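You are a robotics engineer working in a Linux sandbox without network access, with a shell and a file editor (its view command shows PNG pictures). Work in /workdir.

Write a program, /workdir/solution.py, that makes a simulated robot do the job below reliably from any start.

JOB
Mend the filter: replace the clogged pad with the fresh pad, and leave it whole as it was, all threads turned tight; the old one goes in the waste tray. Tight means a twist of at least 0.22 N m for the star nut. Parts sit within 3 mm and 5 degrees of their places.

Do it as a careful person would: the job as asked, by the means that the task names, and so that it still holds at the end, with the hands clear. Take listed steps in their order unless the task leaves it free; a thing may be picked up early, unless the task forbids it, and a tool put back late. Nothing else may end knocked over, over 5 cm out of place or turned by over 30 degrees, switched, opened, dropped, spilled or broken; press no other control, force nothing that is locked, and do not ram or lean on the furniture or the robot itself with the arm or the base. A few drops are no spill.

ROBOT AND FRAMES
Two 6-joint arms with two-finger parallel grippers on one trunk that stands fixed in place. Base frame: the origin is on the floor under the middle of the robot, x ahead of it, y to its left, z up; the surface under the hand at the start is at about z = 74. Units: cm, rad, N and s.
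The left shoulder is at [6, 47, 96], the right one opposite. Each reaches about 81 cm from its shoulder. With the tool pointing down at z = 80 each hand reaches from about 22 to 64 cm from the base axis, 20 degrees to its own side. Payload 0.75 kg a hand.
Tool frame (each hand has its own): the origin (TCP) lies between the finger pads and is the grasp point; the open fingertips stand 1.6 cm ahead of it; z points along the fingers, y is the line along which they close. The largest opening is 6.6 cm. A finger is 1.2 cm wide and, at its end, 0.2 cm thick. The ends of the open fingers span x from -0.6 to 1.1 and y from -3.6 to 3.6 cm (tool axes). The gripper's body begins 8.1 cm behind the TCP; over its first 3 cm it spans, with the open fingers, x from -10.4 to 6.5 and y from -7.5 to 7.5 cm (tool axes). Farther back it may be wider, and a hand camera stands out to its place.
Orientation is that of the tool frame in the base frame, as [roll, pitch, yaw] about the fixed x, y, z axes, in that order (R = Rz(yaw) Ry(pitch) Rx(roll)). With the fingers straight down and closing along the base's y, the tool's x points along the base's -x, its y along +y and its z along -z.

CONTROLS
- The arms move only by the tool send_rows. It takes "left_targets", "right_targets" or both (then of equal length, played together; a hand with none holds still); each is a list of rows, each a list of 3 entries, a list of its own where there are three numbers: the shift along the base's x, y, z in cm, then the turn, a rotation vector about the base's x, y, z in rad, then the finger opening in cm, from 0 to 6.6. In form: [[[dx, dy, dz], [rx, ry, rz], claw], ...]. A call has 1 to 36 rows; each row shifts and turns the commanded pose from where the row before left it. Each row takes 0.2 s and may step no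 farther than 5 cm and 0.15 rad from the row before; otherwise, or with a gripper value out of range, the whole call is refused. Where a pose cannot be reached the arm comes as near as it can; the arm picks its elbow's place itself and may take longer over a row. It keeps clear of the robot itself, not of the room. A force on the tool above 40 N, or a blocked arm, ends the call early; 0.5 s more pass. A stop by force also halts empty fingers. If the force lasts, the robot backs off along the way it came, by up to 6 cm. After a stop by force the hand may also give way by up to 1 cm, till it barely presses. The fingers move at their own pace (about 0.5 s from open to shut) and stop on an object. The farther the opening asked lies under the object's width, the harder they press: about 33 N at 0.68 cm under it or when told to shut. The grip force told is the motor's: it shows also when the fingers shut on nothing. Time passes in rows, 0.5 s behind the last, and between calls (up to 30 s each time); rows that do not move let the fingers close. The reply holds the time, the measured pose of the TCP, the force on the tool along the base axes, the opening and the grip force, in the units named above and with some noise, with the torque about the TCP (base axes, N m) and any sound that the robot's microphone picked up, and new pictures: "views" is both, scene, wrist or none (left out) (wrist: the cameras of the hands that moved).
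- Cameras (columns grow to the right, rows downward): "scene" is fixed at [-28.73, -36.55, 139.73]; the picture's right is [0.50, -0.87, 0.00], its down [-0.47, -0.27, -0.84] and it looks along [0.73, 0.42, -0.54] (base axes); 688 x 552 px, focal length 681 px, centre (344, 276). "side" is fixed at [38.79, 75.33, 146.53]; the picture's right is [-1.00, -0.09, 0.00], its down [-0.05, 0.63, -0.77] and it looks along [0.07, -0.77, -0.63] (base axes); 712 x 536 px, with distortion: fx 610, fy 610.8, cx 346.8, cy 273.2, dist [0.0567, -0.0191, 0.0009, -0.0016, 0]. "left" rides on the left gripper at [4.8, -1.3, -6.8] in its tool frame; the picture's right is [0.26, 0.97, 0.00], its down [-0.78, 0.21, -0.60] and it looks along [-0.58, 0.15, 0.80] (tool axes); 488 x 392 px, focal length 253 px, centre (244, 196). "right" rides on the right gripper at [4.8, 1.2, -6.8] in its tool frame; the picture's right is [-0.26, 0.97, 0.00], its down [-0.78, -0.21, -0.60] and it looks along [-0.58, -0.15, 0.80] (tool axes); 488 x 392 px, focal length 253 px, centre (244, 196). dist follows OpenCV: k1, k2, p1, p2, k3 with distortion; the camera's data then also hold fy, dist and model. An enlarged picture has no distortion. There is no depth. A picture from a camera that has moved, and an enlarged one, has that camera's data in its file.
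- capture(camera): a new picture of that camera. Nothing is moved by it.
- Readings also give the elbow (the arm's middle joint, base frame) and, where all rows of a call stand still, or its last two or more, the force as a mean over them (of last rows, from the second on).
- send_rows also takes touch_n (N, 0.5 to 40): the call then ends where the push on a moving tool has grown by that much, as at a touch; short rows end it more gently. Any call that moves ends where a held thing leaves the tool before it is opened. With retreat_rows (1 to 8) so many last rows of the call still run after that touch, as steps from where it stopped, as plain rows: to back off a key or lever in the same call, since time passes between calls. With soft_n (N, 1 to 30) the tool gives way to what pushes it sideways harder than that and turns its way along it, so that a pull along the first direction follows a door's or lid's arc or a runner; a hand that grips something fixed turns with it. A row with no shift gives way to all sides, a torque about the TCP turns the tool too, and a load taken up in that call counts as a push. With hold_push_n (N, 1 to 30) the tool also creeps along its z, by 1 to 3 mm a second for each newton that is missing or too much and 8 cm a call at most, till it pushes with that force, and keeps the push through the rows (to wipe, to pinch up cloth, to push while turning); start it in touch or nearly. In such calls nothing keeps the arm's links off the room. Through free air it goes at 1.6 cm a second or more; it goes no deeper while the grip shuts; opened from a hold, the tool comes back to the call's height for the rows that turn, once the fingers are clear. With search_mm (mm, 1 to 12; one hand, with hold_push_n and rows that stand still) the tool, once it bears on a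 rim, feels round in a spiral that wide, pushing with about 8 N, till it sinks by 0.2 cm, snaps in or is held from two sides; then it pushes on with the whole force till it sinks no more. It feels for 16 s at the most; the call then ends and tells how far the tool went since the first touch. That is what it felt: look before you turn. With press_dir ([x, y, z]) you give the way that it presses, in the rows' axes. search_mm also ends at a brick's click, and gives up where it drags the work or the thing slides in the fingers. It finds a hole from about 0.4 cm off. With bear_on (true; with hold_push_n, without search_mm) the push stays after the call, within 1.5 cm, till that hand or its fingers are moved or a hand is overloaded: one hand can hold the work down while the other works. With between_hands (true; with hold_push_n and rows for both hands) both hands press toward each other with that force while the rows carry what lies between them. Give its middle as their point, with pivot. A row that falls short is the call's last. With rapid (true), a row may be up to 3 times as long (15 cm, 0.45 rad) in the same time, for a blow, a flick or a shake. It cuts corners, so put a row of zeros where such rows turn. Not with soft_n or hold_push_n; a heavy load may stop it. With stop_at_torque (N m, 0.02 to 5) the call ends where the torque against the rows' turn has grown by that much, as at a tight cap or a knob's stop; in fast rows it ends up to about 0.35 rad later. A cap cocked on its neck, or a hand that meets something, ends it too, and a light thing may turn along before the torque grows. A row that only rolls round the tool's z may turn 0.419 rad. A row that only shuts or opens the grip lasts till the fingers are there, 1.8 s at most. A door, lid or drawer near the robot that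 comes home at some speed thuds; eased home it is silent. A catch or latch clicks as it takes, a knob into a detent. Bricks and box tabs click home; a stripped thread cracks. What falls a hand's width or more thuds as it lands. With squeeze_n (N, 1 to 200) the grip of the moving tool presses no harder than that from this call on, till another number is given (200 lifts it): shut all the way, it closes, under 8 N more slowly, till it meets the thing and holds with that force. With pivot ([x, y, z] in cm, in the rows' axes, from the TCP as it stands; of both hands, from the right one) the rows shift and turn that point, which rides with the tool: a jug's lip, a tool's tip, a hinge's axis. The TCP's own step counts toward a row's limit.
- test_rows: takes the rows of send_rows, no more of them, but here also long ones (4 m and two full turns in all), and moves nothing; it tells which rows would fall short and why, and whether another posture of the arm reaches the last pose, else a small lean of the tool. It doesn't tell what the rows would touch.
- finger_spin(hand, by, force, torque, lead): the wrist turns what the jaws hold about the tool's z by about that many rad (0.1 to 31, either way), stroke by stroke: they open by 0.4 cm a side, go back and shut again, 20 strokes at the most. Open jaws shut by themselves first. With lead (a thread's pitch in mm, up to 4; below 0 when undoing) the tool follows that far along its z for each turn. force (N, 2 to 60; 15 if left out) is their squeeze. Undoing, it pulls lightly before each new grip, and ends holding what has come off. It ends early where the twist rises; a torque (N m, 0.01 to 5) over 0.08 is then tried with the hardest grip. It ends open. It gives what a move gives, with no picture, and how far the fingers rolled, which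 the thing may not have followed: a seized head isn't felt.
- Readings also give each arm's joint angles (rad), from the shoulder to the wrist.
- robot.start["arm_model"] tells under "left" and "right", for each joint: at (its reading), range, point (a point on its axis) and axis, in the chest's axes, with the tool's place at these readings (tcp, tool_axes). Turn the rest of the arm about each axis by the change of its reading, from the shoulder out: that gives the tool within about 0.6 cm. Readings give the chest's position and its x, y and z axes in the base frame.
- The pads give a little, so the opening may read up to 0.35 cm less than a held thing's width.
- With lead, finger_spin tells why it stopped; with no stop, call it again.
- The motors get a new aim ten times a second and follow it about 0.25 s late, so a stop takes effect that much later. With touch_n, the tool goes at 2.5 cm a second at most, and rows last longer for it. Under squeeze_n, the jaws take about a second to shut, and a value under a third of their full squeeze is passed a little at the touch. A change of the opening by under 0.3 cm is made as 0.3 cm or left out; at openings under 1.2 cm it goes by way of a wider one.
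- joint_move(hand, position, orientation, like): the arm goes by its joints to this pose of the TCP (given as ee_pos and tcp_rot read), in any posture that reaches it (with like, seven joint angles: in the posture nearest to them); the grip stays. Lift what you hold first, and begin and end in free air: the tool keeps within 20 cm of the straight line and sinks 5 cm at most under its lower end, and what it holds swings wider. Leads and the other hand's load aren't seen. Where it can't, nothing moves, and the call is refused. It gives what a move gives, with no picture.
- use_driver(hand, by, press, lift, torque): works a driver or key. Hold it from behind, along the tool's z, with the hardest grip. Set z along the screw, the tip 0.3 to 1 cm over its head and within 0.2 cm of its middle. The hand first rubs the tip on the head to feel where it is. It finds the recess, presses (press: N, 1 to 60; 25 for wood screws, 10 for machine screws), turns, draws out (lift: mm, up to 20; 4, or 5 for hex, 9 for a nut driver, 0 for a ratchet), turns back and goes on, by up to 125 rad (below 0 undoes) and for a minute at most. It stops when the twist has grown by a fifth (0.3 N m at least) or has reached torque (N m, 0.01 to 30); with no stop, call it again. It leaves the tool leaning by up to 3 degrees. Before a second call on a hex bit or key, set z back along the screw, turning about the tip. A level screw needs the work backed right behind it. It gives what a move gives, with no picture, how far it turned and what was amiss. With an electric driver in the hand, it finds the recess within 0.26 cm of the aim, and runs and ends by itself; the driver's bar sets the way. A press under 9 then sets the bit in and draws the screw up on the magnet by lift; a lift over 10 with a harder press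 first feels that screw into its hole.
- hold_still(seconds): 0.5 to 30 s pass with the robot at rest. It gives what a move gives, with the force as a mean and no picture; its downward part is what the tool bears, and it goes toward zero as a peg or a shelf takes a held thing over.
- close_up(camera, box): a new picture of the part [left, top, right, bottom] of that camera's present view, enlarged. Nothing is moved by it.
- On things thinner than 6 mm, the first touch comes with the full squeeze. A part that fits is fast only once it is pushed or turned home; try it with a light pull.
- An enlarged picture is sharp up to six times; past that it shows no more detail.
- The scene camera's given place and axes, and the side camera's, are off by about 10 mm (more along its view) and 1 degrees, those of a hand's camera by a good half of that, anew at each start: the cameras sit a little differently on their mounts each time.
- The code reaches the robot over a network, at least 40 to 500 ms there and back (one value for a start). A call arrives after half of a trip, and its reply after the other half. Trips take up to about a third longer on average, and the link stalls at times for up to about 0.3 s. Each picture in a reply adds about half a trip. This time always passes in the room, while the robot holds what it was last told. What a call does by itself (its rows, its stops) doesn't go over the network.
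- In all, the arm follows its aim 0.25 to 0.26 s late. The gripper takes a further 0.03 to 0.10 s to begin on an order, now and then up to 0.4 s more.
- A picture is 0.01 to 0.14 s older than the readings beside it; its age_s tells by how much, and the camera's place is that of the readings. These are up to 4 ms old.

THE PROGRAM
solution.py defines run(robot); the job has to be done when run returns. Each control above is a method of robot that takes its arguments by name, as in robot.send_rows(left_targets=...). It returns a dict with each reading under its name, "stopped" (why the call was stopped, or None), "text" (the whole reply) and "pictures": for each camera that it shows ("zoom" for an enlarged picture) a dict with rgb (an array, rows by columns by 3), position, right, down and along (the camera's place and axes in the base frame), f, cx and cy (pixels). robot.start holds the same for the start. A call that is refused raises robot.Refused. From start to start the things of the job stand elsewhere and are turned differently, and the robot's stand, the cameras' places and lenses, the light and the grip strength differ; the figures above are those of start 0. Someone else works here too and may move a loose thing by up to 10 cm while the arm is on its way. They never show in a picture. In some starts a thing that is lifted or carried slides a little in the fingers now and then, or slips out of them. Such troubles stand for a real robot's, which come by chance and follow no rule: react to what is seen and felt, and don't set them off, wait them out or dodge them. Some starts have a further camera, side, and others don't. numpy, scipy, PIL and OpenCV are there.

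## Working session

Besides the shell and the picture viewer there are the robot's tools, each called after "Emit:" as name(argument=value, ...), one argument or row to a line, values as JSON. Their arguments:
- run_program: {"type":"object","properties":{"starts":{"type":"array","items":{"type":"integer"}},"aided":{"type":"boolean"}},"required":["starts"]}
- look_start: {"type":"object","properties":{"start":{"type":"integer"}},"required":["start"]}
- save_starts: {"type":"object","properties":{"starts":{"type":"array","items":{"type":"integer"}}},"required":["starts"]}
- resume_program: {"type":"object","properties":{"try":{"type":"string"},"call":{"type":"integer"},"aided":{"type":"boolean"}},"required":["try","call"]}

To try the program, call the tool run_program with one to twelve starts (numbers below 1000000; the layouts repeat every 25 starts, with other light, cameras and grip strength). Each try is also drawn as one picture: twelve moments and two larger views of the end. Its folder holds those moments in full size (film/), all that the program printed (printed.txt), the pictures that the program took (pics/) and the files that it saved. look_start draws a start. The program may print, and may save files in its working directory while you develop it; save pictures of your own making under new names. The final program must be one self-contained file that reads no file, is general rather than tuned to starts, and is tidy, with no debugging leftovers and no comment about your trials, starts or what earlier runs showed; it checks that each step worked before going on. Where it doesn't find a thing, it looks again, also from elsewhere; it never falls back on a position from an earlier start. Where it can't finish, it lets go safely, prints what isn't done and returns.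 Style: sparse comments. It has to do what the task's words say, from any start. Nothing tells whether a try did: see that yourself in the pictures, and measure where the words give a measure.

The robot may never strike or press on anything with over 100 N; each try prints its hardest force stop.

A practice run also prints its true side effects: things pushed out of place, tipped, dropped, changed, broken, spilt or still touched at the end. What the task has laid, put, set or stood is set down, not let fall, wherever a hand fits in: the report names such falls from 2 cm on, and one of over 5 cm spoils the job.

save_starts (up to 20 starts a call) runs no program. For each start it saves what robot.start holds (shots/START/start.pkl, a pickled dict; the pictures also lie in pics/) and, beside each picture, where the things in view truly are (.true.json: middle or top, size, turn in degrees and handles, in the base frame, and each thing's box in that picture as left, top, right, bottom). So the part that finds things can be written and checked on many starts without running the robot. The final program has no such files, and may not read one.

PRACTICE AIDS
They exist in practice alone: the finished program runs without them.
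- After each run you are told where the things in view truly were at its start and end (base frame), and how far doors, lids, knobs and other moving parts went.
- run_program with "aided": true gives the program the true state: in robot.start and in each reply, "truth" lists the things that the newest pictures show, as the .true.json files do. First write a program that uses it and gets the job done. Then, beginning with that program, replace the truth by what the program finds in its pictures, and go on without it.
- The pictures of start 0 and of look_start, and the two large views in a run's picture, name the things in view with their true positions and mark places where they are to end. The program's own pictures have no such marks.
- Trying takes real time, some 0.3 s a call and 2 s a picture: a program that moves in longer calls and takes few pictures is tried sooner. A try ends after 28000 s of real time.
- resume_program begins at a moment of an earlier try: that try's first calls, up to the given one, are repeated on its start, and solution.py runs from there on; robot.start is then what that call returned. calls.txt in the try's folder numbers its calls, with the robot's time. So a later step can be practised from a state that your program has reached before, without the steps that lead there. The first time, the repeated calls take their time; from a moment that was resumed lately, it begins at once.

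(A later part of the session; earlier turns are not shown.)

Emit:
run_program(
  starts=[0,1,3,7,8,12,14,16,17,19,21,22],
  aided=true,
)

```text
start 0: the program ran to its end; ended at 1363 s after 937 calls; force stops 0; side effects: sf clogged was dropped, not set down; picture: runs/019_start0/film.png
truly, at the start (base frame, cm): filter foot middle [39.9, 10.0, 79.7], turned -62.0 degrees; fresh pad middle [39.6, -30.1, 74.4], turned -148.0 degrees; collector plate middle [39.9, 10.0, 79.1], turned -62.0 degrees; feed plate middle [39.9, 10.0, 80.5], turned -62.0 degrees; coarse pad middle [39.9, 10.0, 81.6], turned -62.0 degrees; head plate middle [39.9, 10.0, 83.9], turned -62.0 degrees; star nut middle [37.7, 14.3, 84.6], turned -62.0 degrees; star nut middle [42.2, 5.8, 84.6], turned -62.0 degrees; clogged pad middle [39.9, 10.0, 77.9], turned -62.0 degrees; scrap top [57.0, -25.0, 74.4], turned -90.0 degrees; waste tray middle [57.0, -25.0, 75.4], turned -90.0 degrees
truly, at the end (base frame, cm): filter foot middle [40.0, 10.1, 79.7], turned -63.0 degrees; fresh pad middle [40.0, 10.0, 77.9], turned -63.0 degrees; collector plate middle [39.9, 10.1, 79.1], turned -63.0 degrees; feed plate middle [40.0, 10.0, 80.5], turned -63.0 degrees; coarse pad middle [39.8, 10.1, 81.6], turned -63.0 degrees; head plate middle [39.9, 10.2, 83.9], turned -63.0 degrees; star nut middle [37.7, 14.3, 84.6], turned -117.0 degrees; star nut middle [42.2, 5.8, 84.6], turned 42.0 degrees; clogged pad middle [57.0, -24.7, 74.8], turned -90.0 degrees; scrap top [57.0, -25.0, 74.4], turned -90.0 degrees; waste tray middle [57.0, -25.0, 75.4], turned -90.0 degrees
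star nut slip. | right arm was stopped. | waste tray is not where it should be. | clogged pad slip. | The filter has the fresh pad and tight nuts;

start 1: the program ran to its end; ended at 1275 s after 928 calls; force stops 0; side effects: none; picture: runs/019_start1/film.png
truly, at the start (base frame, cm): filter foot middle [47.8, 15.2, 79.7], turned -138.0 degrees; fresh pad middle [47.3, -3.9, 74.4], turned -5.0 degrees; collector plate middle [47.8, 15.2, 79.1], turned -138.0 degrees; feed plate middle [47.8, 15.2, 80.5], turned -138.0 degrees; coarse pad middle [47.8, 15.2, 81.6], turned -138.0 degrees; head plate middle [47.8, 15.2, 83.9], turned -138.0 degrees; star nut middle [51.4, 18.4, 84.6], turned -138.0 degrees; star nut middle [44.2, 12.0, 84.6], turned -138.0 degrees; clogged pad middle [47.8, 15.2, 77.9], turned -138.0 degrees; scrap top [36.4, -15.8, 74.4], turned -1.0 degrees; waste tray middle [36.4, -15.8, 75.4], turned -1.0 degrees
truly, at the end (base frame, cm): filter foot middle [47.6, 15.4, 79.7], turned -138.0 degrees; fresh pad middle [47.5, 15.4, 77.9], turned 42.0 degrees; collector plate middle [47.6, 15.3, 79.1], turned -138.0 degrees; feed plate middle [47.7, 15.3, 80.5], turned -138.0 degrees; coarse pad middle [47.6, 15.3, 81.6], turned -138.0 degrees; head plate middle [47.6, 15.3, 83.9], turned -138.0 degrees; star nut middle [51.2, 18.6, 84.6], turned 137.0 degrees; star nut middle [44.0, 12.2, 84.6], turned -12.0 degrees; clogged pad middle [36.3, -15.7, 74.8], turned 0.0 degrees; waste tray middle [36.4, -16.0, 75.4], turned 0.0 degrees
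star nut slip. | feed plate slip. | clogged pad slip. | clogged pad slip. | fingers did not close on the star nut. | The filter has the fresh pad and tight nuts;

start 3: the program ran to its end; ended at 1149 s after 1209 calls; force stops 0; side effects: none; picture: runs/019_start3/film.png
truly, at the start (base frame, cm): filter foot middle [46.5, 17.5, 79.7], turned -54.0 degrees; fresh pad middle [37.9, -13.5, 74.4], turned -57.0 degrees; collector plate middle [46.5, 17.5, 79.1], turned -54.0 degrees; feed plate middle [46.5, 17.5, 80.5], turned -54.0 degrees; coarse pad middle [46.5, 17.5, 81.6], turned -54.0 degrees; head plate middle [46.5, 17.5, 83.9], turned -54.0 degrees; star nut middle [43.7, 21.3, 84.6], turned -54.0 degrees; star nut middle [49.4, 13.6, 84.6], turned -54.0 degrees; clogged pad middle [46.5, 17.5, 77.9], turned -54.0 degrees; scrap top [57.0, -15.0, 74.4], turned -90.0 degrees; waste tray middle [57.0, -15.0, 75.4], turned -90.0 degrees
truly, at the end (base frame, cm): filter foot middle [46.4, 17.7, 79.7], turned -53.0 degrees; fresh pad middle [46.4, 17.6, 77.9], turned -54.0 degrees; collector plate middle [23.1, 32.8, 74.7], turned -81.0 degrees; feed plate middle [47.0, 47.5, 74.7], turned 1.0 degrees; coarse pad middle [28.4, 17.4, 74.4], turned -89.0 degrees; head plate middle [44.7, 37.3, 75.8], turned 0.0 degrees; star nut middle [54.5, 29.2, 75.1], turned 63.0 degrees; star nut middle [34.9, 29.0, 75.1], turned -135.0 degrees; clogged pad middle [57.1, -15.2, 74.8], turned -90.0 degrees; scrap top [57.0, -15.0, 74.4], turned -90.0 degrees
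 plate slip. | fresh pad slip. | collector plate is not where it should be. | left arm was stopped. | left arm was stopped. | left arm was stopped. | left arm was stopped. | left arm was stopped. | left arm was stopped. | left arm was stopped. | Giving up: the left arm was stopped. | Not done: the collector plate is not on the f

start 7: the program ran to its end; ended at 1207 s after 909 calls; force stops 0; side effects: none; picture: runs/019_start7/film.png
truly, at the start (base frame, cm): filter foot middle [39.4, 13.2, 79.7], turned -111.0 degrees; fresh pad middle [26.7, -8.1, 74.4], turned 156.0 degrees; collector plate middle [39.4, 13.2, 79.1], turned -111.0 degrees; feed plate middle [39.4, 13.2, 80.5], turned -111.0 degrees; coarse pad middle [39.4, 13.2, 81.6], turned -111.0 degrees; head plate middle [39.4, 13.2, 83.9], turned -111.0 degrees; star nut middle [41.1, 17.7, 84.6], turned -111.0 degrees; star nut middle [37.6, 8.7, 84.6], turned -111.0 degrees; clogged pad middle [39.4, 13.2, 77.9], turned -111.0 degrees; scrap top [52.0, -20.0, 74.4], turned -90.0 degrees; waste tray middle [52.0, -20.0, 75.4], turned -90.0 degrees; filter leaflet middle [70.7, 20.1, 87.3], turned -100.0 degrees
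truly, at the end (base frame, cm): filter foot middle [39.3, 13.3, 79.7], turned -110.0 degrees; fresh pad middle [39.3, 13.4, 77.9], turned 69.0 degrees; collector plate middle [39.3, 13.4, 79.1], turned -110.0 degrees; feed plate middle [39.2, 13.4, 80.5], turned -110.0 degrees; coarse pad middle [39.2, 13.3, 81.6], turned -111.0 degrees; head plate middle [39.3, 13.4, 83.9], turned -110.0 degrees; star nut middle [41.0, 17.8, 84.6], turned 10.0 degrees; star nut middle [37.6, 8.8, 84.6], turned -44.0 degrees; clogged pad middle [52.4, -20.1, 74.8], turned 90.0 degrees; scrap top [52.0, -20.0, 74.4], turned -90.0 degrees; waste tray middle [52.0, -20.0, 75.4], turned -90.0 degrees
clogged pad slip. | The filter has the fresh pad and tight nuts;

start 8: the program ran to its end; ended at 1507 s after 925 calls; force stops 0; side effects: none; picture: runs/019_start8/film.png
truly, at the start (base frame, cm): filter foot middle [52.5, 13.9, 79.7], turned -141.0 degrees; fresh pad middle [38.6, -11.0, 74.4], turned 81.0 degrees; collector plate middle [52.5, 13.9, 79.1], turned -141.0 degrees; feed plate middle [52.5, 13.9, 80.5], turned -141.0 degrees; coarse pad middle [52.5, 13.9, 81.6], turned -141.0 degrees; head plate middle [52.5, 13.9, 83.9], turned -141.0 degrees; star nut middle [56.2, 16.9, 84.6], turned -141.0 degrees; star nut middle [48.8, 10.8, 84.6], turned -141.0 degrees; clogged pad middle [52.5, 13.9, 77.9], turned -141.0 degrees; scrap top [58.0, -13.9, 74.4], turned -116.0 degrees; waste tray middle [58.0, -13.9, 75.4], turned -116.0 degrees
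truly, at the end (base frame, cm): filter foot middle [51.8, 14.4, 79.7], turned -141.0 degrees; fresh pad middle [51.9, 14.4, 77.9], turned -141.0 degrees; collector plate middle [51.9, 14.3, 79.1], turned -141.0 degrees; feed plate middle [51.9, 14.3, 80.5], turned -141.0 degrees; coarse pad middle [51.9, 14.3, 81.6], turned -141.0 degrees; head plate middle [51.8, 14.3, 83.9], turned -141.0 degrees; star nut middle [55.5, 17.4, 84.6], turned 46.0 degrees; star nut middle [48.1, 11.4, 84.6], turned -57.0 degrees; clogged pad middle [58.6, -13.6, 74.8], turned 65.0 degrees; scrap top [58.0, -13.9, 74.4], turned -116.0 degrees
star nut slip. | clogged pad slip. | collector plate is not where it should be. | star nut slip. | The filter has the fresh pad and tight nuts;

start 12: the program ran to its end; ended at 1700 s after 922 calls; force stops 0; side effects: none; picture: runs/019_start12/film.png
truly, at the start (base frame, cm): filter foot middle [43.5, 19.2, 79.7], turned -53.0 degrees; fresh pad middle [49.0, -0.3, 74.4], turned -16.0 degrees; collector plate middle [43.5, 19.2, 79.1], turned -53.0 degrees; feed plate middle [43.5, 19.2, 80.5], turned -53.0 degrees; coarse pad middle [43.5, 19.2, 81.6], turned -53.0 degrees; head plate middle [43.5, 19.2, 83.9], turned -53.0 degrees; star nut middle [40.7, 23.0, 84.6], turned -53.0 degrees; star nut middle [46.4, 15.3, 84.6], turned -53.0 degrees; clogged pad middle [43.5, 19.2, 77.9], turned -53.0 degrees; scrap top [43.4, -16.8, 74.4], turned 140.0 degrees; waste tray middle [43.4, -16.8, 75.4], turned 140.0 degrees
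truly, at the end (base frame, cm): filter foot middle [43.5, 19.2, 79.7], turned -53.0 degrees; fresh pad middle [43.5, 19.3, 77.9], turned -53.0 degrees; collector plate middle [43.5, 19.2, 79.1], turned -53.0 degrees; feed plate middle [43.5, 19.3, 80.5], turned -53.0 degrees; coarse pad middle [43.6, 19.2, 81.6], turned -53.0 degrees; head plate middle [43.4, 19.3, 83.9], turned -52.0 degrees; star nut middle [40.6, 23.1, 84.6], turned -141.0 degrees; star nut middle [46.4, 15.4, 84.6], turned 176.0 degrees; clogged pad middle [43.8, -16.6, 74.8], turned 140.0 degrees; scrap top [43.5, -16.7, 74.4], turned 140.0 degrees; waste tray middle [43.5, -16.7, 75.4], turned 140.0 degrees
star nut slip. | star nut is not where it should be. | head plate slip. | star nut slip. | The filter has the fresh pad and tight nuts;

start 14: the program ran to its end; ended at 1488 s after 880 calls; force stops 0; side effects: none; picture: runs/019_start14/film.png
truly, at the start (base frame, cm): filter foot middle [37.6, -0.8, 79.7], turned -97.0 degrees; fresh pad middle [54.5, -9.3, 74.4], turned -101.0 degrees; collector plate middle [37.6, -0.8, 79.1], turned -97.0 degrees; feed plate middle [37.6, -0.8, 80.5], turned -97.0 degrees; coarse pad middle [37.6, -0.8, 81.6], turned -97.0 degrees; head plate middle [37.6, -0.8, 83.9], turned -97.0 degrees; star nut middle [38.1, 4.0, 84.6], turned -97.0 degrees; star nut middle [37.0, -5.5, 84.6], turned -97.0 degrees; clogged pad middle [37.6, -0.8, 77.9], turned -97.0 degrees; scrap top [52.0, -30.0, 74.4], turned -90.0 degrees; waste tray middle [52.0, -30.0, 75.4], turned -90.0 degrees
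truly, at the end (base frame, cm): filter foot middle [35.5, -3.6, 79.7], turned -97.0 degrees; fresh pad middle [35.3, -3.7, 77.9], turned -97.0 degrees; collector plate middle [35.4, -3.6, 79.1], turned -97.0 degrees; feed plate middle [35.3, -3.7, 80.5], turned -97.0 degrees; coarse pad middle [35.5, -3.5, 81.6], turned -97.0 degrees; head plate middle [35.3, -3.6, 83.9], turned -97.0 degrees; star nut middle [36.1, 1.2, 84.6], turned 76.0 degrees; star nut middle [34.9, -8.4, 84.6], turned 29.0 degrees; clogged pad middle [52.0, -30.1, 74.8], turned -90.0 degrees; scrap top [52.0, -30.0, 74.4], turned -90.0 degrees; waste tray middle [52.0, -30.0, 75.4], turned -90.0 degrees
star nut slip. | The filter has the fresh pad and tight nuts;

start 16: the program ran to its end; ended at 395 s after 230 calls; force stops 0; side effects: none; picture: runs/019_start16/film.png
truly, at the start (base frame, cm): filter foot middle [54.9, 25.9, 79.7], turned -56.0 degrees; fresh pad middle [36.4, -2.5, 74.4], turned -56.0 degrees; collector plate middle [54.9, 25.9, 79.1], turned -56.0 degrees; feed plate middle [54.9, 25.9, 80.5], turned -56.0 degrees; coarse pad middle [54.9, 25.9, 81.6], turned -56.0 degrees; head plate middle [54.9, 25.9, 83.9], turned -56.0 degrees; star nut middle [52.2, 29.8, 84.6], turned -56.0 degrees; star nut middle [57.6, 21.9, 84.6], turned -56.0 degrees; clogged pad middle [54.9, 25.9, 77.9], turned -56.0 degrees; scrap top [52.0, -2.8, 74.4], turned -98.0 degrees; waste tray middle [52.0, -2.8, 75.4], turned -98.0 degrees
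truly, at the end (base frame, cm): filter foot middle [54.9, 25.8, 79.7], turned -56.0 degrees; fresh pad middle [36.4, -2.5, 74.4], turned -56.0 degrees; collector plate middle [55.0, 25.8, 79.1], turned -56.0 degrees; feed plate middle [55.0, 25.8, 80.5], turned -56.0 degrees; coarse pad middle [55.0, 25.8, 81.6], turned -56.0 degrees; head plate middle [55.0, 25.8, 83.9], turned -56.0 degrees; star nut middle [52.2, 29.8, 84.6], turned -56.0 degrees; star nut middle [55.4, 23.5, 85.2], turned -97.0 degrees; clogged pad middle [55.0, 25.8, 77.9], turned -56.0 degrees; scrap top [52.0, -2.8, 74.4], turned -98.0 degrees
id not close on the star nut. | fingers did not close on the star nut. | fingers did not close on the star nut. | fingers did not close on the star nut. | fingers did not close on the star nut. | fingers did not close on the star nut. | Giving up: the fingers did not close on the s | Not done: the clogged pad is not in the waste

start 17: the program ran to its end; ended at 1433 s after 1003 calls; force stops 0; side effects: none; picture: runs/019_start17/film.png
truly, at the start (base frame, cm): filter foot middle [46.4, 5.7, 79.7], turned -107.0 degrees; fresh pad middle [27.1, -20.1, 74.4], turned 137.0 degrees; collector plate middle [46.4, 5.7, 79.1], turned -107.0 degrees; feed plate middle [46.4, 5.7, 80.5], turned -107.0 degrees; coarse pad middle [46.4, 5.7, 81.6], turned -107.0 degrees; head plate middle [46.4, 5.7, 83.9], turned -107.0 degrees; star nut middle [47.8, 10.3, 84.6], turned -107.0 degrees; star nut middle [45.0, 1.1, 84.6], turned -107.0 degrees; clogged pad middle [46.4, 5.7, 77.9], turned -107.0 degrees; scrap top [52.0, -30.0, 74.4], turned -90.0 degrees; waste tray middle [52.0, -30.0, 75.4], turned -90.0 degrees
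truly, at the end (base frame, cm): filter foot middle [44.6, 7.4, 79.7], turned -106.0 degrees; fresh pad middle [44.6, 7.6, 77.9], turned 74.0 degrees; collector plate middle [44.7, 7.5, 79.1], turned -106.0 degrees; feed plate middle [44.6, 7.6, 80.5], turned -106.0 degrees; coarse pad middle [44.5, 7.6, 81.6], turned -106.0 degrees; head plate middle [44.6, 7.6, 83.9], turned -106.0 degrees; star nut middle [45.9, 12.0, 84.6], turned 18.0 degrees; star nut middle [43.3, 2.8, 84.6], turned 117.0 degrees; clogged pad middle [51.9, -29.8, 74.8], turned -91.0 degrees; scrap top [52.0, -30.0, 74.4], turned -90.0 degrees; waste tray middle [52.0, -30.0, 75.4], turned -90.0 degrees
head plate slip. | star nut slip. | The filter has the fresh pad and tight nuts;

start 19: the program ran to its end; ended at 1356 s after 984 calls; force stops 0; side effects: none; picture: runs/019_start19/film.png
truly, at the start (base frame, cm): filter foot middle [52.7, 17.5, 79.7], turned -94.0 degrees; fresh pad middle [32.7, 7.5, 74.4], turned 75.0 degrees; collector plate middle [52.7, 17.5, 79.1], turned -94.0 degrees; feed plate middle [52.7, 17.5, 80.5], turned -94.0 degrees; coarse pad middle [52.7, 17.5, 81.6], turned -94.0 degrees; head plate middle [52.7, 17.5, 83.9], turned -94.0 degrees; star nut middle [53.0, 22.3, 84.6], turned -94.0 degrees; star nut middle [52.4, 12.7, 84.6], turned -94.0 degrees; clogged pad middle [52.7, 17.5, 77.9], turned -94.0 degrees; scrap top [57.0, -15.0, 74.4], turned -90.0 degrees; waste tray middle [57.0, -15.0, 75.4], turned -90.0 degrees
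truly, at the end (base frame, cm): filter foot middle [52.6, 17.5, 79.7], turned -93.0 degrees; fresh pad middle [52.7, 17.5, 77.9], turned 87.0 degrees; collector plate middle [52.6, 17.6, 79.1], turned -93.0 degrees; feed plate middle [52.6, 17.6, 80.5], turned -93.0 degrees; coarse pad middle [52.6, 17.6, 81.6], turned -93.0 degrees; head plate middle [52.5, 17.6, 83.9], turned -93.0 degrees; star nut middle [52.9, 22.3, 84.6], turned 26.0 degrees; star nut middle [52.4, 12.7, 84.6], turned -86.0 degrees; clogged pad middle [57.1, -15.1, 74.8], turned -90.0 degrees; scrap top [57.0, -15.0, 74.4], turned -90.0 degrees
clogged pad slip. | clogged pad is not where it should be. | feed plate slip. | filter is not where it should be. | The filter has the fresh pad and tight nuts;

start 21: the program ran to its end; ended at 1276 s after 956 calls; force stops 0; side effects: none; picture: runs/019_start21/film.png
truly, at the start (base frame, cm): filter foot middle [44.6, 11.7, 79.7], turned -155.0 degrees; fresh pad middle [34.7, -4.8, 74.4], turned 7.0 degrees; collector plate middle [44.6, 11.7, 79.1], turned -155.0 degrees; feed plate middle [44.6, 11.7, 80.5], turned -155.0 degrees; coarse pad middle [44.6, 11.7, 81.6], turned -155.0 degrees; head plate middle [44.6, 11.7, 83.9], turned -155.0 degrees; star nut middle [49.0, 13.7, 84.6], turned -155.0 degrees; star nut middle [40.3, 9.6, 84.6], turned -155.0 degrees; clogged pad middle [44.6, 11.7, 77.9], turned -155.0 degrees; scrap top [57.0, -15.0, 74.4], turned -90.0 degrees; waste tray middle [57.0, -15.0, 75.4], turned -90.0 degrees
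truly, at the end (base frame, cm): filter foot middle [44.6, 11.7, 79.7], turned -155.0 degrees; fresh pad middle [44.7, 11.6, 77.9], turned 25.0 degrees; collector plate middle [44.6, 11.6, 79.1], turned -155.0 degrees; feed plate middle [44.6, 11.6, 80.5], turned -155.0 degrees; coarse pad middle [44.6, 11.6, 81.6], turned -154.0 degrees; head plate middle [44.6, 11.6, 83.9], turned 25.0 degrees; star nut middle [48.9, 13.8, 84.6], turned -147.0 degrees; star nut middle [40.3, 9.6, 84.6], turned -95.0 degrees; clogged pad middle [57.3, -14.7, 74.8], turned 90.0 degrees; scrap top [57.2, -14.9, 74.4], turned -90.0 degrees
clogged pad is not where it should be. | fresh pad slip. | coarse pad slip. | The filter has the fresh pad and tight nuts;

start 22: the program ran to its end; ended at 1455 s after 959 calls; force stops 0; side effects: none; picture: runs/019_start22/film.png
truly, at the start (base frame, cm): filter foot middle [46.3, 15.2, 79.7], turned -58.0 degrees; fresh pad middle [35.3, -19.0, 74.4], turned -156.0 degrees; collector plate middle [46.3, 15.2, 79.1], turned -58.0 degrees; feed plate middle [46.3, 15.2, 80.5], turned -58.0 degrees; coarse pad middle [46.3, 15.2, 81.6], turned -58.0 degrees; head plate middle [46.3, 15.2, 83.9], turned -58.0 degrees; star nut middle [43.8, 19.3, 84.6], turned -58.0 degrees; star nut middle [48.8, 11.1, 84.6], turned -58.0 degrees; clogged pad middle [46.3, 15.2, 77.9], turned -58.0 degrees; scrap top [52.0, -20.0, 74.4], turned -90.0 degrees; waste tray middle [52.0, -20.0, 75.4], turned -90.0 degrees
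truly, at the end (base frame, cm): filter foot middle [46.3, 15.2, 79.7], turned -58.0 degrees; fresh pad middle [46.3, 15.2, 77.9], turned -59.0 degrees; collector plate middle [46.3, 15.3, 79.1], turned -58.0 degrees; feed plate middle [46.5, 15.1, 80.5], turned -58.0 degrees; coarse pad middle [46.5, 15.2, 81.6], turned -58.0 degrees; head plate middle [46.2, 15.3, 83.9], turned -59.0 degrees; star nut middle [43.8, 19.3, 84.6], turned -15.0 degrees; star nut middle [48.8, 11.1, 84.6], turned -51.0 degrees; clogged pad middle [52.0, -20.1, 74.8], turned -90.0 degrees; scrap top [52.0, -20.0, 74.4], turned -90.0 degrees; waste tray middle [52.0, -20.0, 75.4], turned -90.0 degrees
star nut slip. | head plate is not where it should be. | head plate slip. | The filter has the fresh pad and tight nuts;
```

```bash
cd /workdir && grep -v "^  fit#.*calibrate" runs/019_start16/trace.txt | sed -n '/^lift/,$p' | grep -v "^       \(collector\|feed\|coarse\|clogged\|fresh\|waste\|head\)" | cut -c1-170 | head -60
```

```text
lift c112 left
  fit#66 c114 sight_load star nut q0.72 s14 v0.79 [ 0.1  0.1 -0.2] [-0.06 -0.11 -0.05] 
  fit#67 c114 sight_load star nut q0.55 s9 v0.85 [-0.1 -0.1 -3.7] [-0.09 -0.14 -0.14] 
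  fit#68 c114 sight_load star nut q0.52 s8 v0.81 [ 0.3 -0.   2.8] [-0.   -0.12 -0.08] 
put c114 left [44. 22. 74.]
Trying again: the star nut slipped out of the fingers.
recover c116
   !! c116 INJECTED []
       filter foot [54.9, 25.8, 79.7] -56.0 0
       star nut [52.2, 29.8, 84.6] -56.0 0
       star nut [54.6, 22.6, 85.3] -101.0 90
find c123 star nut
  fit#69 c125 spot filter q0.71 s45 v0.92 [ 0.2 -0.2 -0.1] [0.05 0.04 0.01] 
survey c125 left star nut [56.9 23.3 74. ]
  fit#70 c131 survey star nut q0.56 s18 v1.00 [-6.   8.3 -0.6] [-0.22 -0.01 -0.01]  [53.6 24.2 85.3] tilt 91
  fit#71 c131 survey star nut q0.54 s16 v1.00 [-2.9  9.7 -1.2] [-0.21  0.03 -0.02]  [53.6 24.2 85.3] tilt 91
  fit#72 c131 survey star nut q0.54 s16 v1.00 [-8.3  5.8  0.3] [-0.2  -0.1  -0.01]  [53.6 24.2 85.3] tilt 91
  fit#73 c131 survey star nut q0.74 s28 v1.00 [10.2 -1.  -0. ] [0.14 0.33 0.06]  [56.6 23.6 85.3] tilt 89
  fit#74 c131 survey star nut q0.74 s28 v1.00 [ 9.3 -4.5 -0.4] [0.24 0.26 0.06]  [56.6 23.6 85.3] tilt 89
  fit#75 c131 survey star nut q0.73 s27 v1.00 [10.   2.4  1. ] [0.   0.34 0.06]  [56.6 23.6 85.3] tilt 89
   survey#1 -> True [55.5 23.8 85.3] tilt 89  {'([52.2, 29.8, 84.6], 0)', '([54.6, 22.6, 85.3], 90)'}
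turn_up c131 star nut
  fit#76 c134 sight star nut q0.47 s6 v0.84 [0.1 0.1 2.3] [-0.1  -0.08 -0.02] 
  fit#77 c134 sight star nut q0.72 s16 v0.86 [0.2 0.1 4.5] [-0.11 -0.06 -0.07] 
  fit#78 c134 sight star nut q0.62 s12 v0.82 [ 0.1  0.1 -9.7] [-0.06 -0.11 -0.05] 
Trying again: the fingers did not close on the star nut.
recover c138
   !! c138 None []
       filter foot [54.9, 25.8, 79.7] -56.0 0
       star nut [52.2, 29.8, 84.6] -56.0 0
       star nut [54.8, 23.6, 85.4] -97.0 98
turn_up c144 star nut
  fit#79 c147 sight star nut q0.24 s-2 v0.84 [ 0.  -0.  -3.8] [-0.09  0.02  0.05] 
  fit#80 c147 sight star nut q0.22 s-3 v0.82 [ 0.  -0.  -0.1] [-0.07  0.03 -0.  ] 
  fit#81 c147 sight star nut q0.26 s-2 v0.84 [ 0.  -0.   0.5] [-0.12  0.01  0.02] 
  fit#82 c147 sight star nut q0.67 s15 v0.86 [-0.3  0.6  0.1] [-0.67 -0.76 -0.22] 
  fit#83 c147 sight star nut q0.53 s9 v0.85 [ 0.6 -0.3 -2.2] [-0.82 -0.35 -0.09] 
  fit#84 c147 sight star nut q0.49 s8 v0.86 [-0.4  1.1 -0.3] [-0.47 -0.89 -0.12] 
Trying again: the fingers did not close on the star nut.
recover c152
   !! c152 None []
       filter foot [54.9, 25.8, 79.7] -56.0 0
       star nut [52.2, 29.8, 84.6] -55.0 0
       star nut [55.1, 23.6, 85.2] -99.0 90
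turn_up c158 star nut
  fit#85 c161 sight star nut q0.76 s20 v1.00 [-0.1  0.1  0.5] [ 0.02  0.02 -0.  ] 
  fit#86 c161 sight star nut q0.66 s15 v1.00 [-0.   0.2 -6.4] [0.02 0.06 0.03] 
  fit#87 c161 sight star nut q0.61 s14 v1.00 [-0.2  0.2  2.8] [0.   0.02 0.  ] 
Trying again: the fingers did not close on the star nut.
recover c163
   !! c163 None []
       filter foot [54.9, 25.8, 79.7] -56.0 0
       star nut [52.2, 29.8, 84.6] -55.0 0
       star nut [55.1, 23.6, 85.2] -98.0 90
turn_up c169 star nut
  fit#88 c172 sight star nut q0.71 s18 v1.00 [-0.2  0.1 -3.9] [ 0.04  0.07 -0.  ] 
  fit#89 c172 sight star nut q0.56 s12 v1.00 [-0.1  0.2 -1. ] [0.03 0.06 0.02] 
  fit#90 c172 sight star nut q0.64 s16 v1.00 [-0.2  0.1  6.6] [ 0.05  0.06 -0.03] 
Trying again: the fingers did not close on the star nut.
recover c174
```

```bash
cd /workdir && grep -n "Trying\|!!\|survey#" runs/019_start3/trace.txt | cut -c1-260; for s in 0 19 21 22 8 12 1; do echo == $s; grep "Trying\|!!\|survey#" runs/019_start$s/trace.txt | cut -c1-200; done
```

```text
124:Trying again: the star nut slipped out of the fingers.
126:   !! c189 INJECTED []
146:   survey#1 -> True [46.8 14.9 84.9] tilt 43  {'([47.3, 14.1, 84.9], 39)', '([54.5, 29.2, 75.1], 0)'}
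159:Trying again: the star nut slipped out of the fingers.
161:   !! c216 stopped in row 23 (left hand): the held thing left the tool; the commanded pose is now the measured one []
180:   survey#2 -> True [28.8 17.5 75.3] tilt 43  {'([29.4, 16.7, 75.4], 39)', '([54.5, 29.2, 75.1], 0)'}
193:Trying again: the left arm was stopped.
195:   !! c241 None ['left hand out of reach, approached as far as the arm can: row 2 (row 2: joint 6 at its end (1 is at the shoulder); short by 1.0 cm and 0.017 rad)']
206:Trying again: the left arm was stopped.
208:   !! c247 None ['left hand out of reach, approached as far as the arm can: row 7 (row 7: joint 6 at its end (1 is at the shoulder); short by 0.8 cm and 0.0 rad)']
219:Trying again: the left arm was stopped.
221:   !! c253 None ['left hand out of reach, approached as far as the arm can: row 6 (row 6: joint 6 at its end (1 is at the shoulder); short by 0.8 cm and 0.0 rad)']
235:   survey#3 -> True [34.1 29.7 75. ] tilt 0  {'([34.9, 29.0, 75.1], 0)', '([54.5, 29.2, 75.1], 0)'}
256:Trying again: the feed plate slipped out of the fingers.
258:   !! c337 INJECTED []
280:   survey#4 -> True [45.6 18.4 80.5] tilt 0 stack {'([46.3, 17.6, 80.5], 0)'}
328:Trying again: the fresh pad slipped out of the fingers.
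330:   !! c466 INJECTED []
352:   survey#5 -> True [45.8 18.4 77.9] tilt 0 stack {'([46.4, 17.6, 77.9], 0)'}
361:Trying again: the collector plate is not where it should be.
363:   !! c535 None ['every row is in reach']
385:   survey#7 -> True [22.2 33.4 74.5] tilt 0  {'([23.1, 32.8, 74.7], 0)'}
386:   survey#7 -> True [22.2 33.4 74.5] tilt 0  {'([23.1, 32.8, 74.7], 0)'}
393:Trying again: the left arm was stopped.
395:   !! c629 None ["left hand would fall short: row 5 (row 5: the arm would meet the robot's body; short by 5.2 cm and 0.0 rad; no clear posture reaches the last pose from here; it does with the tool turned by [-0.052, 0.244, 0.087] rad about the base axes)"
411:Trying again: the left arm was stopped.
413:   !! c711 None ["left hand would fall short: row 5 (row 5: the arm would meet the robot's body; short by 5.6 cm and 0.0 rad; no clear posture reaches the last pose from here; it does with the tool turned by [-0.052, 0.244, 0.087] rad about the base axes)"
429:Trying again: the left arm was stopped.
431:   !! c793 None ["left hand would fall short: row 5 (row 5: the arm would meet the robot's body; short by 5.5 cm and 0.0 rad; no clear posture reaches the last pose from here; it does with the tool turned by [-0.052, 0.244, 0.087] rad about the base axes)"
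447:Trying again: the left arm was stopped.
449:   !! c875 None ["left hand would fall short: row 5 (row 5: the arm would meet the robot's body; short by 5.8 cm and 0.0 rad; no clear posture reaches the last pose from here; it does with the tool turned by [-0.052, 0.244, 0.087] rad about the base axes)"
465:Trying again: the left arm was stopped.
467:   !! c957 None ["left hand would fall short: row 5 (row 5: the arm would meet the robot's body; short by 5.6 cm and 0.0 rad; no clear posture reaches the last pose from here; it does with the tool turned by [-0.052, 0.244, 0.087] rad about the base axes)"
483:Trying again: the left arm was stopped.
485:   !! c1039 None ["left hand would fall short: row 5 (row 5: the arm would meet the robot's body; short by 5.6 cm and 0.0 rad; no clear posture reaches the last pose from here; it does with the tool turned by [-0.052, 0.244, 0.087] rad about the base axes)
501:Trying again: the left arm was stopped.
503:   !! c1121 None ["left hand would fall short: row 5 (row 5: the arm would meet the robot's body; short by 5.6 cm and 0.0 rad; no clear posture reaches the last pose from here; it does with the tool turned by [-0.052, 0.244, 0.087] rad about the base axes)
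522:   !! c1203 None ["left hand would fall short: row 5 (row 5: the arm would meet the robot's body; short by 5.6 cm and 0.0 rad; no clear posture reaches the last pose from here; it does with the tool turned by [-0.052, 0.244, 0.087] rad about the base axes)
== 0
Trying again: the star nut slipped out of the fingers.
   !! c184 INJECTED []
   survey#1 -> True [45.9 25.9 75.1] tilt 0  {'([46.0, 26.1, 75.1], 0)', '([49.9, 18.2, 75.1], 0)'}
Trying again: the right arm was stopped.
   !! c390 None ['right hand out of reach, approached as far as the arm can: row 23 (row 23: joint 2 at its end (1 is at the shoulder); short by 4.4 cm and 0.07 rad)']
   survey#2 -> True [46.  -9.8 74.4] tilt 0  {'([45.7, -9.2, 74.4], 0)'}
Trying again: the waste tray is not where it should be.
   !! c410 None []
Trying again: the clogged pad slipped out of the fingers.
   !! c436 INJECTED []
   survey#3 -> True [ 57.2 -25.4  74.8] tilt 0  {'([57.0, -24.7, 74.8], 0)'}
== 19
Trying again: the clogged pad slipped out of the fingers.
   !! c374 INJECTED []
   survey#1 -> True [26.7 -7.4 74.4] tilt 0  {'([26.3, -7.2, 74.4], 0)'}
Trying again: the clogged pad is not where it should be.
   !! c455 None ['every row is in reach']
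   survey#3 -> True [36.  -8.5 74.4] tilt 0  {'([35.5, -8.2, 74.4], 0)'}
   survey#3 -> True [36.  -8.5 74.4] tilt 0  {'([35.5, -8.2, 74.4], 0)'}
Trying again: the feed plate slipped out of the fingers.
   !! c599 INJECTED []
   survey#4 -> True [53.4 19.3 80.4] tilt 0  {'([52.7, 17.5, 80.5], 0)'}
Trying again: the filter is not where it should be.
   !! c632 None []
== 21
Trying again: the clogged pad is not where it should be.
   !! c355 None ['every row is in reach']
   survey#2 -> True [21.7 11.7 74.4] tilt 0  {'([22.4, 11.3, 74.4], 0)'}
   survey#2 -> True [21.7 11.7 74.4] tilt 0  {'([22.4, 11.3, 74.4], 0)'}
Trying again: the fresh pad slipped out of the fingers.
   !! c504 INJECTED []
   survey#3 -> True [43.8 11.7 77.9] tilt 0 stack {'([44.7, 11.6, 77.9], 0)'}
Trying again: the coarse pad slipped out of the fingers.
   !! c583 stopped in row 5 (left hand): the held thing left the tool; the commanded pose is now the measured one []
   survey#4 -> True [36.2 35.9 74.4] tilt 0  {'([37.2, 35.9, 74.4], 0)'}
== 22
Trying again: the star nut slipped out of the fingers.
   !! c110 INJECTED []
   survey#1 -> True [51.6 25.7 74.9] tilt 0  {'([51.6, 25.7, 75.1], 0)', '([48.8, 11.1, 84.6], 0)'}
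Trying again: the head plate is not where it should be.
   !! c556 None []
   survey#3 -> True [45.7 42.1 74.6] tilt 0  {'([45.7, 42.1, 75.8], 0)'}
   survey#3 -> True [45.7 42.1 74.6] tilt 0  {'([45.7, 42.1, 75.8], 0)'}
Trying again: the head plate slipped out of the fingers.
   !! c587 INJECTED []
   survey#5 -> True [46.4 28.2 75.5] tilt 18  {'([46.6, 28.5, 76.6], 19)'}
   survey#5 -> True [46.4 28.2 75.5] tilt 18  {'([46.6, 28.5, 76.6], 19)'}
== 8
Trying again: the star nut slipped out of the fingers.
   !! c125 INJECTED []
   survey#1 -> True [47.5 21.9 75. ] tilt 0  {'([48.1, 11.4, 84.6], 0)', '([47.7, 22.0, 75.1], 0)'}
Trying again: the clogged pad slipped out of the fingers.
   !! c288 INJECTED []
   survey#2 -> True [51.5 14.4 77.8] tilt 0 stack {'([51.8, 14.4, 77.9], 0)'}
Trying again: the collector plate is not where it should be.
   !! c396 None []
   survey#4 -> True [56.2 47.4 74.5] tilt 0  {'([56.4, 47.4, 74.7], 0)'}
   survey#4 -> True [56.2 47.4 74.5] tilt 0  {'([56.4, 47.4, 74.7], 0)'}
Trying again: the star nut slipped out of the fingers.
   !! c664 INJECTED []
   survey#6 -> True [49.  33.2 75.1] tilt 180  {'([48.1, 11.4, 84.6], 0)', '([49.2, 33.2, 75.1], 180)'}
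   survey#6 -> True [49.  33.2 75.1] tilt 180  {'([48.1, 11.4, 84.6], 0)', '([49.2, 33.2, 75.1], 180)'}
   survey#7 -> True [44.1 22.6 75.7] tilt 90  {'([48.1, 11.4, 84.6], 0)', '([44.3, 22.7, 75.8], 90)'}
   survey#8 -> True [44.7 22.4 75.7] tilt 90  {'([44.9, 22.5, 75.8], 90)', '([48.1, 11.4, 84.6], 0)'}
   survey#9 -> True [43.6 24.7 75. ] tilt 0  {'([48.1, 11.4, 84.6], 0)', '([43.7, 24.8, 75.1], 0)'}
== 12
Trying again: the star nut slipped out of the fingers.
   !! c103 INJECTED []
   survey#2 -> True [42.2  6.5 75.2] tilt 179  {'([41.4, 5.8, 75.1], 180)', '([40.7, 23.0, 84.6], 0)'}
   survey#2 -> True [42.2  6.5 75.2] tilt 179  {'([41.4, 5.8, 75.1], 180)', '([40.7, 23.0, 84.6], 0)'}
   survey#3 -> True [56.2 25.4 75.1] tilt 180  {'([55.8, 24.6, 75.1], 180)', '([40.7, 23.0, 84.6], 0)'}
   survey#4 -> True [48.  31.1 75.8] tilt 91  {'([47.6, 30.3, 75.8], 90)', '([40.7, 23.0, 84.6], 0)'}
Trying again: the star nut is not where it should be.
   !! c179 None ['every row is in reach']
   survey#5 -> True [48.  31.  75.7] tilt 90  {'([47.6, 30.3, 75.8], 90)', '([40.7, 23.0, 84.6], 0)'}
   survey#6 -> True [53.8 28.2 74.9] tilt 0  {'([53.4, 27.4, 75.1], 0)', '([40.7, 23.0, 84.6], 0)'}
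Trying again: the head plate slipped out of the fingers.
   !! c565 stopped in row 4 (left hand): the held thing left the tool; the commanded pose is now the measured one []
   survey#7 -> True [48.9 38.1 74.6] tilt 0  {'([48.6, 37.4, 75.8], 0)'}
Trying again: the star nut slipped out of the fingers.
   !! c725 INJECTED []
   survey#9 -> True [50.4 24.  75.3] tilt 45  {'([40.6, 23.1, 84.6], 0)', '([49.9, 23.3, 75.4], 39)'}
   survey#9 -> True [50.4 24.  75.3] tilt 45  {'([40.6, 23.1, 84.6], 0)', '([49.9, 23.3, 75.4], 39)'}
   survey#10 -> True [54.  29.8 74.9] tilt 0  {'([40.6, 23.1, 84.6], 0)', '([53.6, 29.0, 75.1], 0)'}
== 1
Trying again: the star nut slipped out of the fingers.
   !! c120 INJECTED []
   survey#1 -> True [36.2 19.6 74.9] tilt 0  {'([36.0, 20.1, 75.1], 0)', '([44.3, 12.1, 84.6], 0)'}
Trying again: the feed plate slipped out of the fingers.
   !! c287 INJECTED []
   survey#2 -> True [47.8 14.9 80.5] tilt 0 stack {'([47.7, 15.4, 80.5], 0)'}
Trying again: the clogged pad slipped out of the fingers.
   !! c374 INJECTED []
   survey#3 -> True [31.9 -0.1 74.3] tilt 0  {'([32.0, 0.4, 74.4], 0)'}
Trying again: the clogged pad slipped out of the fingers.
   !! c404 stopped in row 6 (right hand): the held thing left the tool; the commanded pose is now the measured one []
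   survey#4 -> True [31.9 -4.1 74.3] tilt 0  {'([32.0, -3.6, 74.4], 0)'}
Trying again: the fingers did not close on the star nut.
   !! c757 None []
```

```bash
cd /workdir && f(){ grep -v "^       " runs/019_start$1/trace.txt | grep -B$3 -A$4 "$2" | cut -c1-150; echo ------; }; f 1 "did not close" 8 2; f 0 "right arm was stopped" 5 22 | grep -v "survey clog"; f 19 "filter is not" 7 8;  f 12 "nut is not where" 9 2; f 3 "c241" 9 16
```

```text
  fit#313 c749 sight filter q0.59 s32 v0.78 [-0.7  0.2 -0.2] [-0.02 -0.08 -0.16] 
pick c749 left star nut [51.3 18.2 83.4] filter
  fit#314 c751 spot star nut q0.68 s8 v1.00 [ 0.1 -0.   1. ] [-0.11 -0.12 -0.2 ] 
  fit#315 c751 spot star nut q0.59 s6 v1.00 [ 0.  -0.1 -2.5] [-0.1  -0.05 -0.13] 
  fit#316 c751 spot star nut q0.49 s4 v1.00 [ 0.1 -0.  -0.1] [-0.09 -0.08 -0.08] 
  fit#317 c753 sight star nut q0.67 s14 v1.00 [-0.   0.   3.2] [-0.1   0.3   0.15] 
  fit#318 c753 sight star nut q0.57 s10 v1.00 [-0.1 -0.  -2.5] [-0.    0.3   0.09] 
  fit#319 c753 sight star nut q0.54 s9 v1.00 [-0.1 -0.1 -0.8] [-0.24  0.26  0.01] 
Trying again: the fingers did not close on the star nut.
recover c757
   !! c757 None []
------
  fit#142 c362 spot clogged pad q0.88 s36 v1.00 [-0.7  0.2  0.9] [-0.52 -0.3   0.13] 
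  fit#143 c384 sight clogged pad q0.94 s53 v1.00 [-0.5  0.3 -0.2] [ 0.14 -0.03  0.02] 
lift c387 right
  fit#144 c389 sight_load clogged pad q0.89 s42 v0.92 [-0.9  0.3  0.1] [0.01 0.07 0.01] 
put c389 right [70.   5.3 74.8] waste tray
Trying again: the right arm was stopped.
recover c390
   !! c390 None ['right hand out of reach, approached as far as the arm can: row 23 (row 23: joint 2 at its end (1 is at the shoulder); short by 4.4 c
put c395 right [ 46. -10.  74.]
find c402 clogged pad
survey c402 right clogged pad [46.1 -9.8 74. ]
   survey#2 -> True [46.  -9.8 74.4] tilt 0  {'([45.7, -9.2, 74.4], 0)'}
discard c408
  fit#157 c410 spot waste tray q0.30 s0 v0.88 [0.5 0.6 2.8] [-0.06 -0.74  0.11] 
  fit#158 c410 spot waste tray q0.30 s0 v0.88 [0.5 0.6 2.8] [-0.06 -0.74  0.11] 
  fit#159 c410 spot waste tray q0.38 s1 v0.33 [ 0.  -0.  -0.2] [-0.   -0.13  0.  ] 
------
lift c622 left
  fit#246 c624 sight_load feed plate q0.79 s35 v0.82 [-0.8  0.2  0. ] [ 0.02 -0.07 -0.05] 
put c624 left [32. 18. 74.]
  fit#247 c626 sight_load feed plate q0.87 s41 v0.82 [-0.1  0.1  0. ] [-0. -0. -0.] 
sight_studs c630
  fit#248 c632 sight filter q0.44 s26 v0.89 [0.1 0.3 0.1] [0.13 0.02 0.36] 
  fit#249 c632 sight filter q0.46 s30 v0.92 [-1.4  0.1  0.1] [1.04 0.06 0.43] 
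Trying again: the filter is not where it should be.
recover c632
   !! c632 None []
find c637 filter
  fit#250 c639 spot filter q0.49 s32 v1.00 [0.5 0.4 0.2] [ 0.01  0.13 -0.34] 
  fit#251 c639 spot filter q0.49 s32 v1.00 [0.5 0.4 0.2] [ 0.01  0.13 -0.34] 
  fit#252 c639 spot filter q0.61 s54 v0.99 [ 0.3 -0.4 -0.1] [-0.2  -0.08 -0.11] 
  fit#253 c639 spot filter q0.48 s30 v0.97 [0.4 0.6 0.4] [-0.1  -0.02 -0.36] 
  fit#254 c639 spot filter q0.49 s32 v1.00 [0.5 0.4 4.4] [-0.37  0.   -0.33] 
------
  fit#255 c176 survey star nut q0.74 s26 v1.00 [0.4 0.4 0.6] [-0.15  0.27 -0.07] TINT [48.5 32.  75.8] tilt 91
   survey#4 -> True [48.  31.1 75.8] tilt 91  {'([47.6, 30.3, 75.8], 90)', '([40.7, 23.0, 84.6], 0)'}
turn_up c176 star nut
  fit#256 c179 sight star nut q0.77 s16 v1.00 [-0.1 -0.3 -1.2] [-0.01  0.13  0.06] TINT
  fit#257 c179 sight star nut q0.76 s16 v1.00 [-0.3 -0.2 -2.8] [0.06 0.19 0.07] TINT
  fit#258 c179 sight star nut q0.75 s16 v1.00 [-0.1 -0.4 -0.8] [0.01 0.13 0.05] TINT
  fit#259 c179 sight star nut q0.83 s18 v1.00 [-0.3 -1.1 -1.4] [0.01 0.14 0.06] TINT
  fit#260 c179 sight star nut q0.79 s17 v1.00 [-0.5 -0.5 -2.7] [0.06 0.21 0.08] TINT
  fit#261 c179 sight star nut q0.81 s18 v1.00 [-0.3 -1.2 -0.6] [0.04 0.12 0.05] TINT
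Trying again: the star nut is not where it should be.
recover c179
   !! c179 None ['every row is in reach']
------
lift c235 left
  fit#128 c237 sight_load star nut q0.80 s17 v0.84 [-1.9 -2.1 -0.1] [-0.01  0.11  0.26] 
  fit#129 c237 sight_load star nut q0.75 s14 v0.83 [-2.4 -1.2 -0.2] [0.02 0.11 0.26] 
  fit#130 c237 sight_load star nut q0.75 s15 v0.86 [-1.  -2.6  0.1] [-0.05  0.1   0.26] 
put c237 left [34. 30. 74.]
  fit#131 c239 sight_load star nut q0.75 s16 v0.85 [-1.7  0.2  0.5] [-0.05  0.01 -0.17] 
  fit#132 c239 sight_load star nut q0.77 s16 v0.85 [-1.5  0.7 -0.3] [-0.03  0.05 -0.17] 
  fit#133 c239 sight_load star nut q0.79 s17 v0.84 [-1.5 -0.6  0. ] [-0.05  0.01 -0.17] 
Trying again: the left arm was stopped.
recover c241
   !! c241 None ['left hand out of reach, approached as far as the arm can: row 2 (row 2: joint 6 at its end (1 is at the shoulder); short by 1.0 cm a
put c244 left [34. 30. 74.]
Trying again: the left arm was stopped.
recover c247
   !! c247 None ['left hand out of reach, approached as far as the arm can: row 7 (row 7: joint 6 at its end (1 is at the shoulder); short by 0.8 cm a
put c250 left [34. 30. 74.]
Trying again: the left arm was stopped.
recover c253
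   !! c253 None ['left hand out of reach, approached as far as the arm can: row 6 (row 6: joint 6 at its end (1 is at the shoulder); short by 0.8 cm a
put c256 left [34. 30. 74.]
find c266 star nut
survey c266 left star nut [34.3 29.9 74. ]
  fit#134 c272 survey star nut q0.52 s13 v1.00 [ 0.3  0.5 -0.7] [ 0.02 -0.02  0.  ]  [34.1 29.7 73.9] tilt 1
   survey#3 -> True [34.1 29.7 75. ] tilt 0  {'([34.9, 29.0, 75.1], 0)', '([54.5, 29.2, 75.1], 0)'}
pick c272 left head plate [44. 38. 74.]
  fit#135 c274 spot filter q0.68 s43 v0.94 [-0.4 -0.1  0. ] [ 0.01 -0.03 -0.08] 
  fit#136 c276 sight head plate q0.64 s33 v0.96 [ 0.2  0.4 -0.1] [0.02 0.04 0.35] 
------
```

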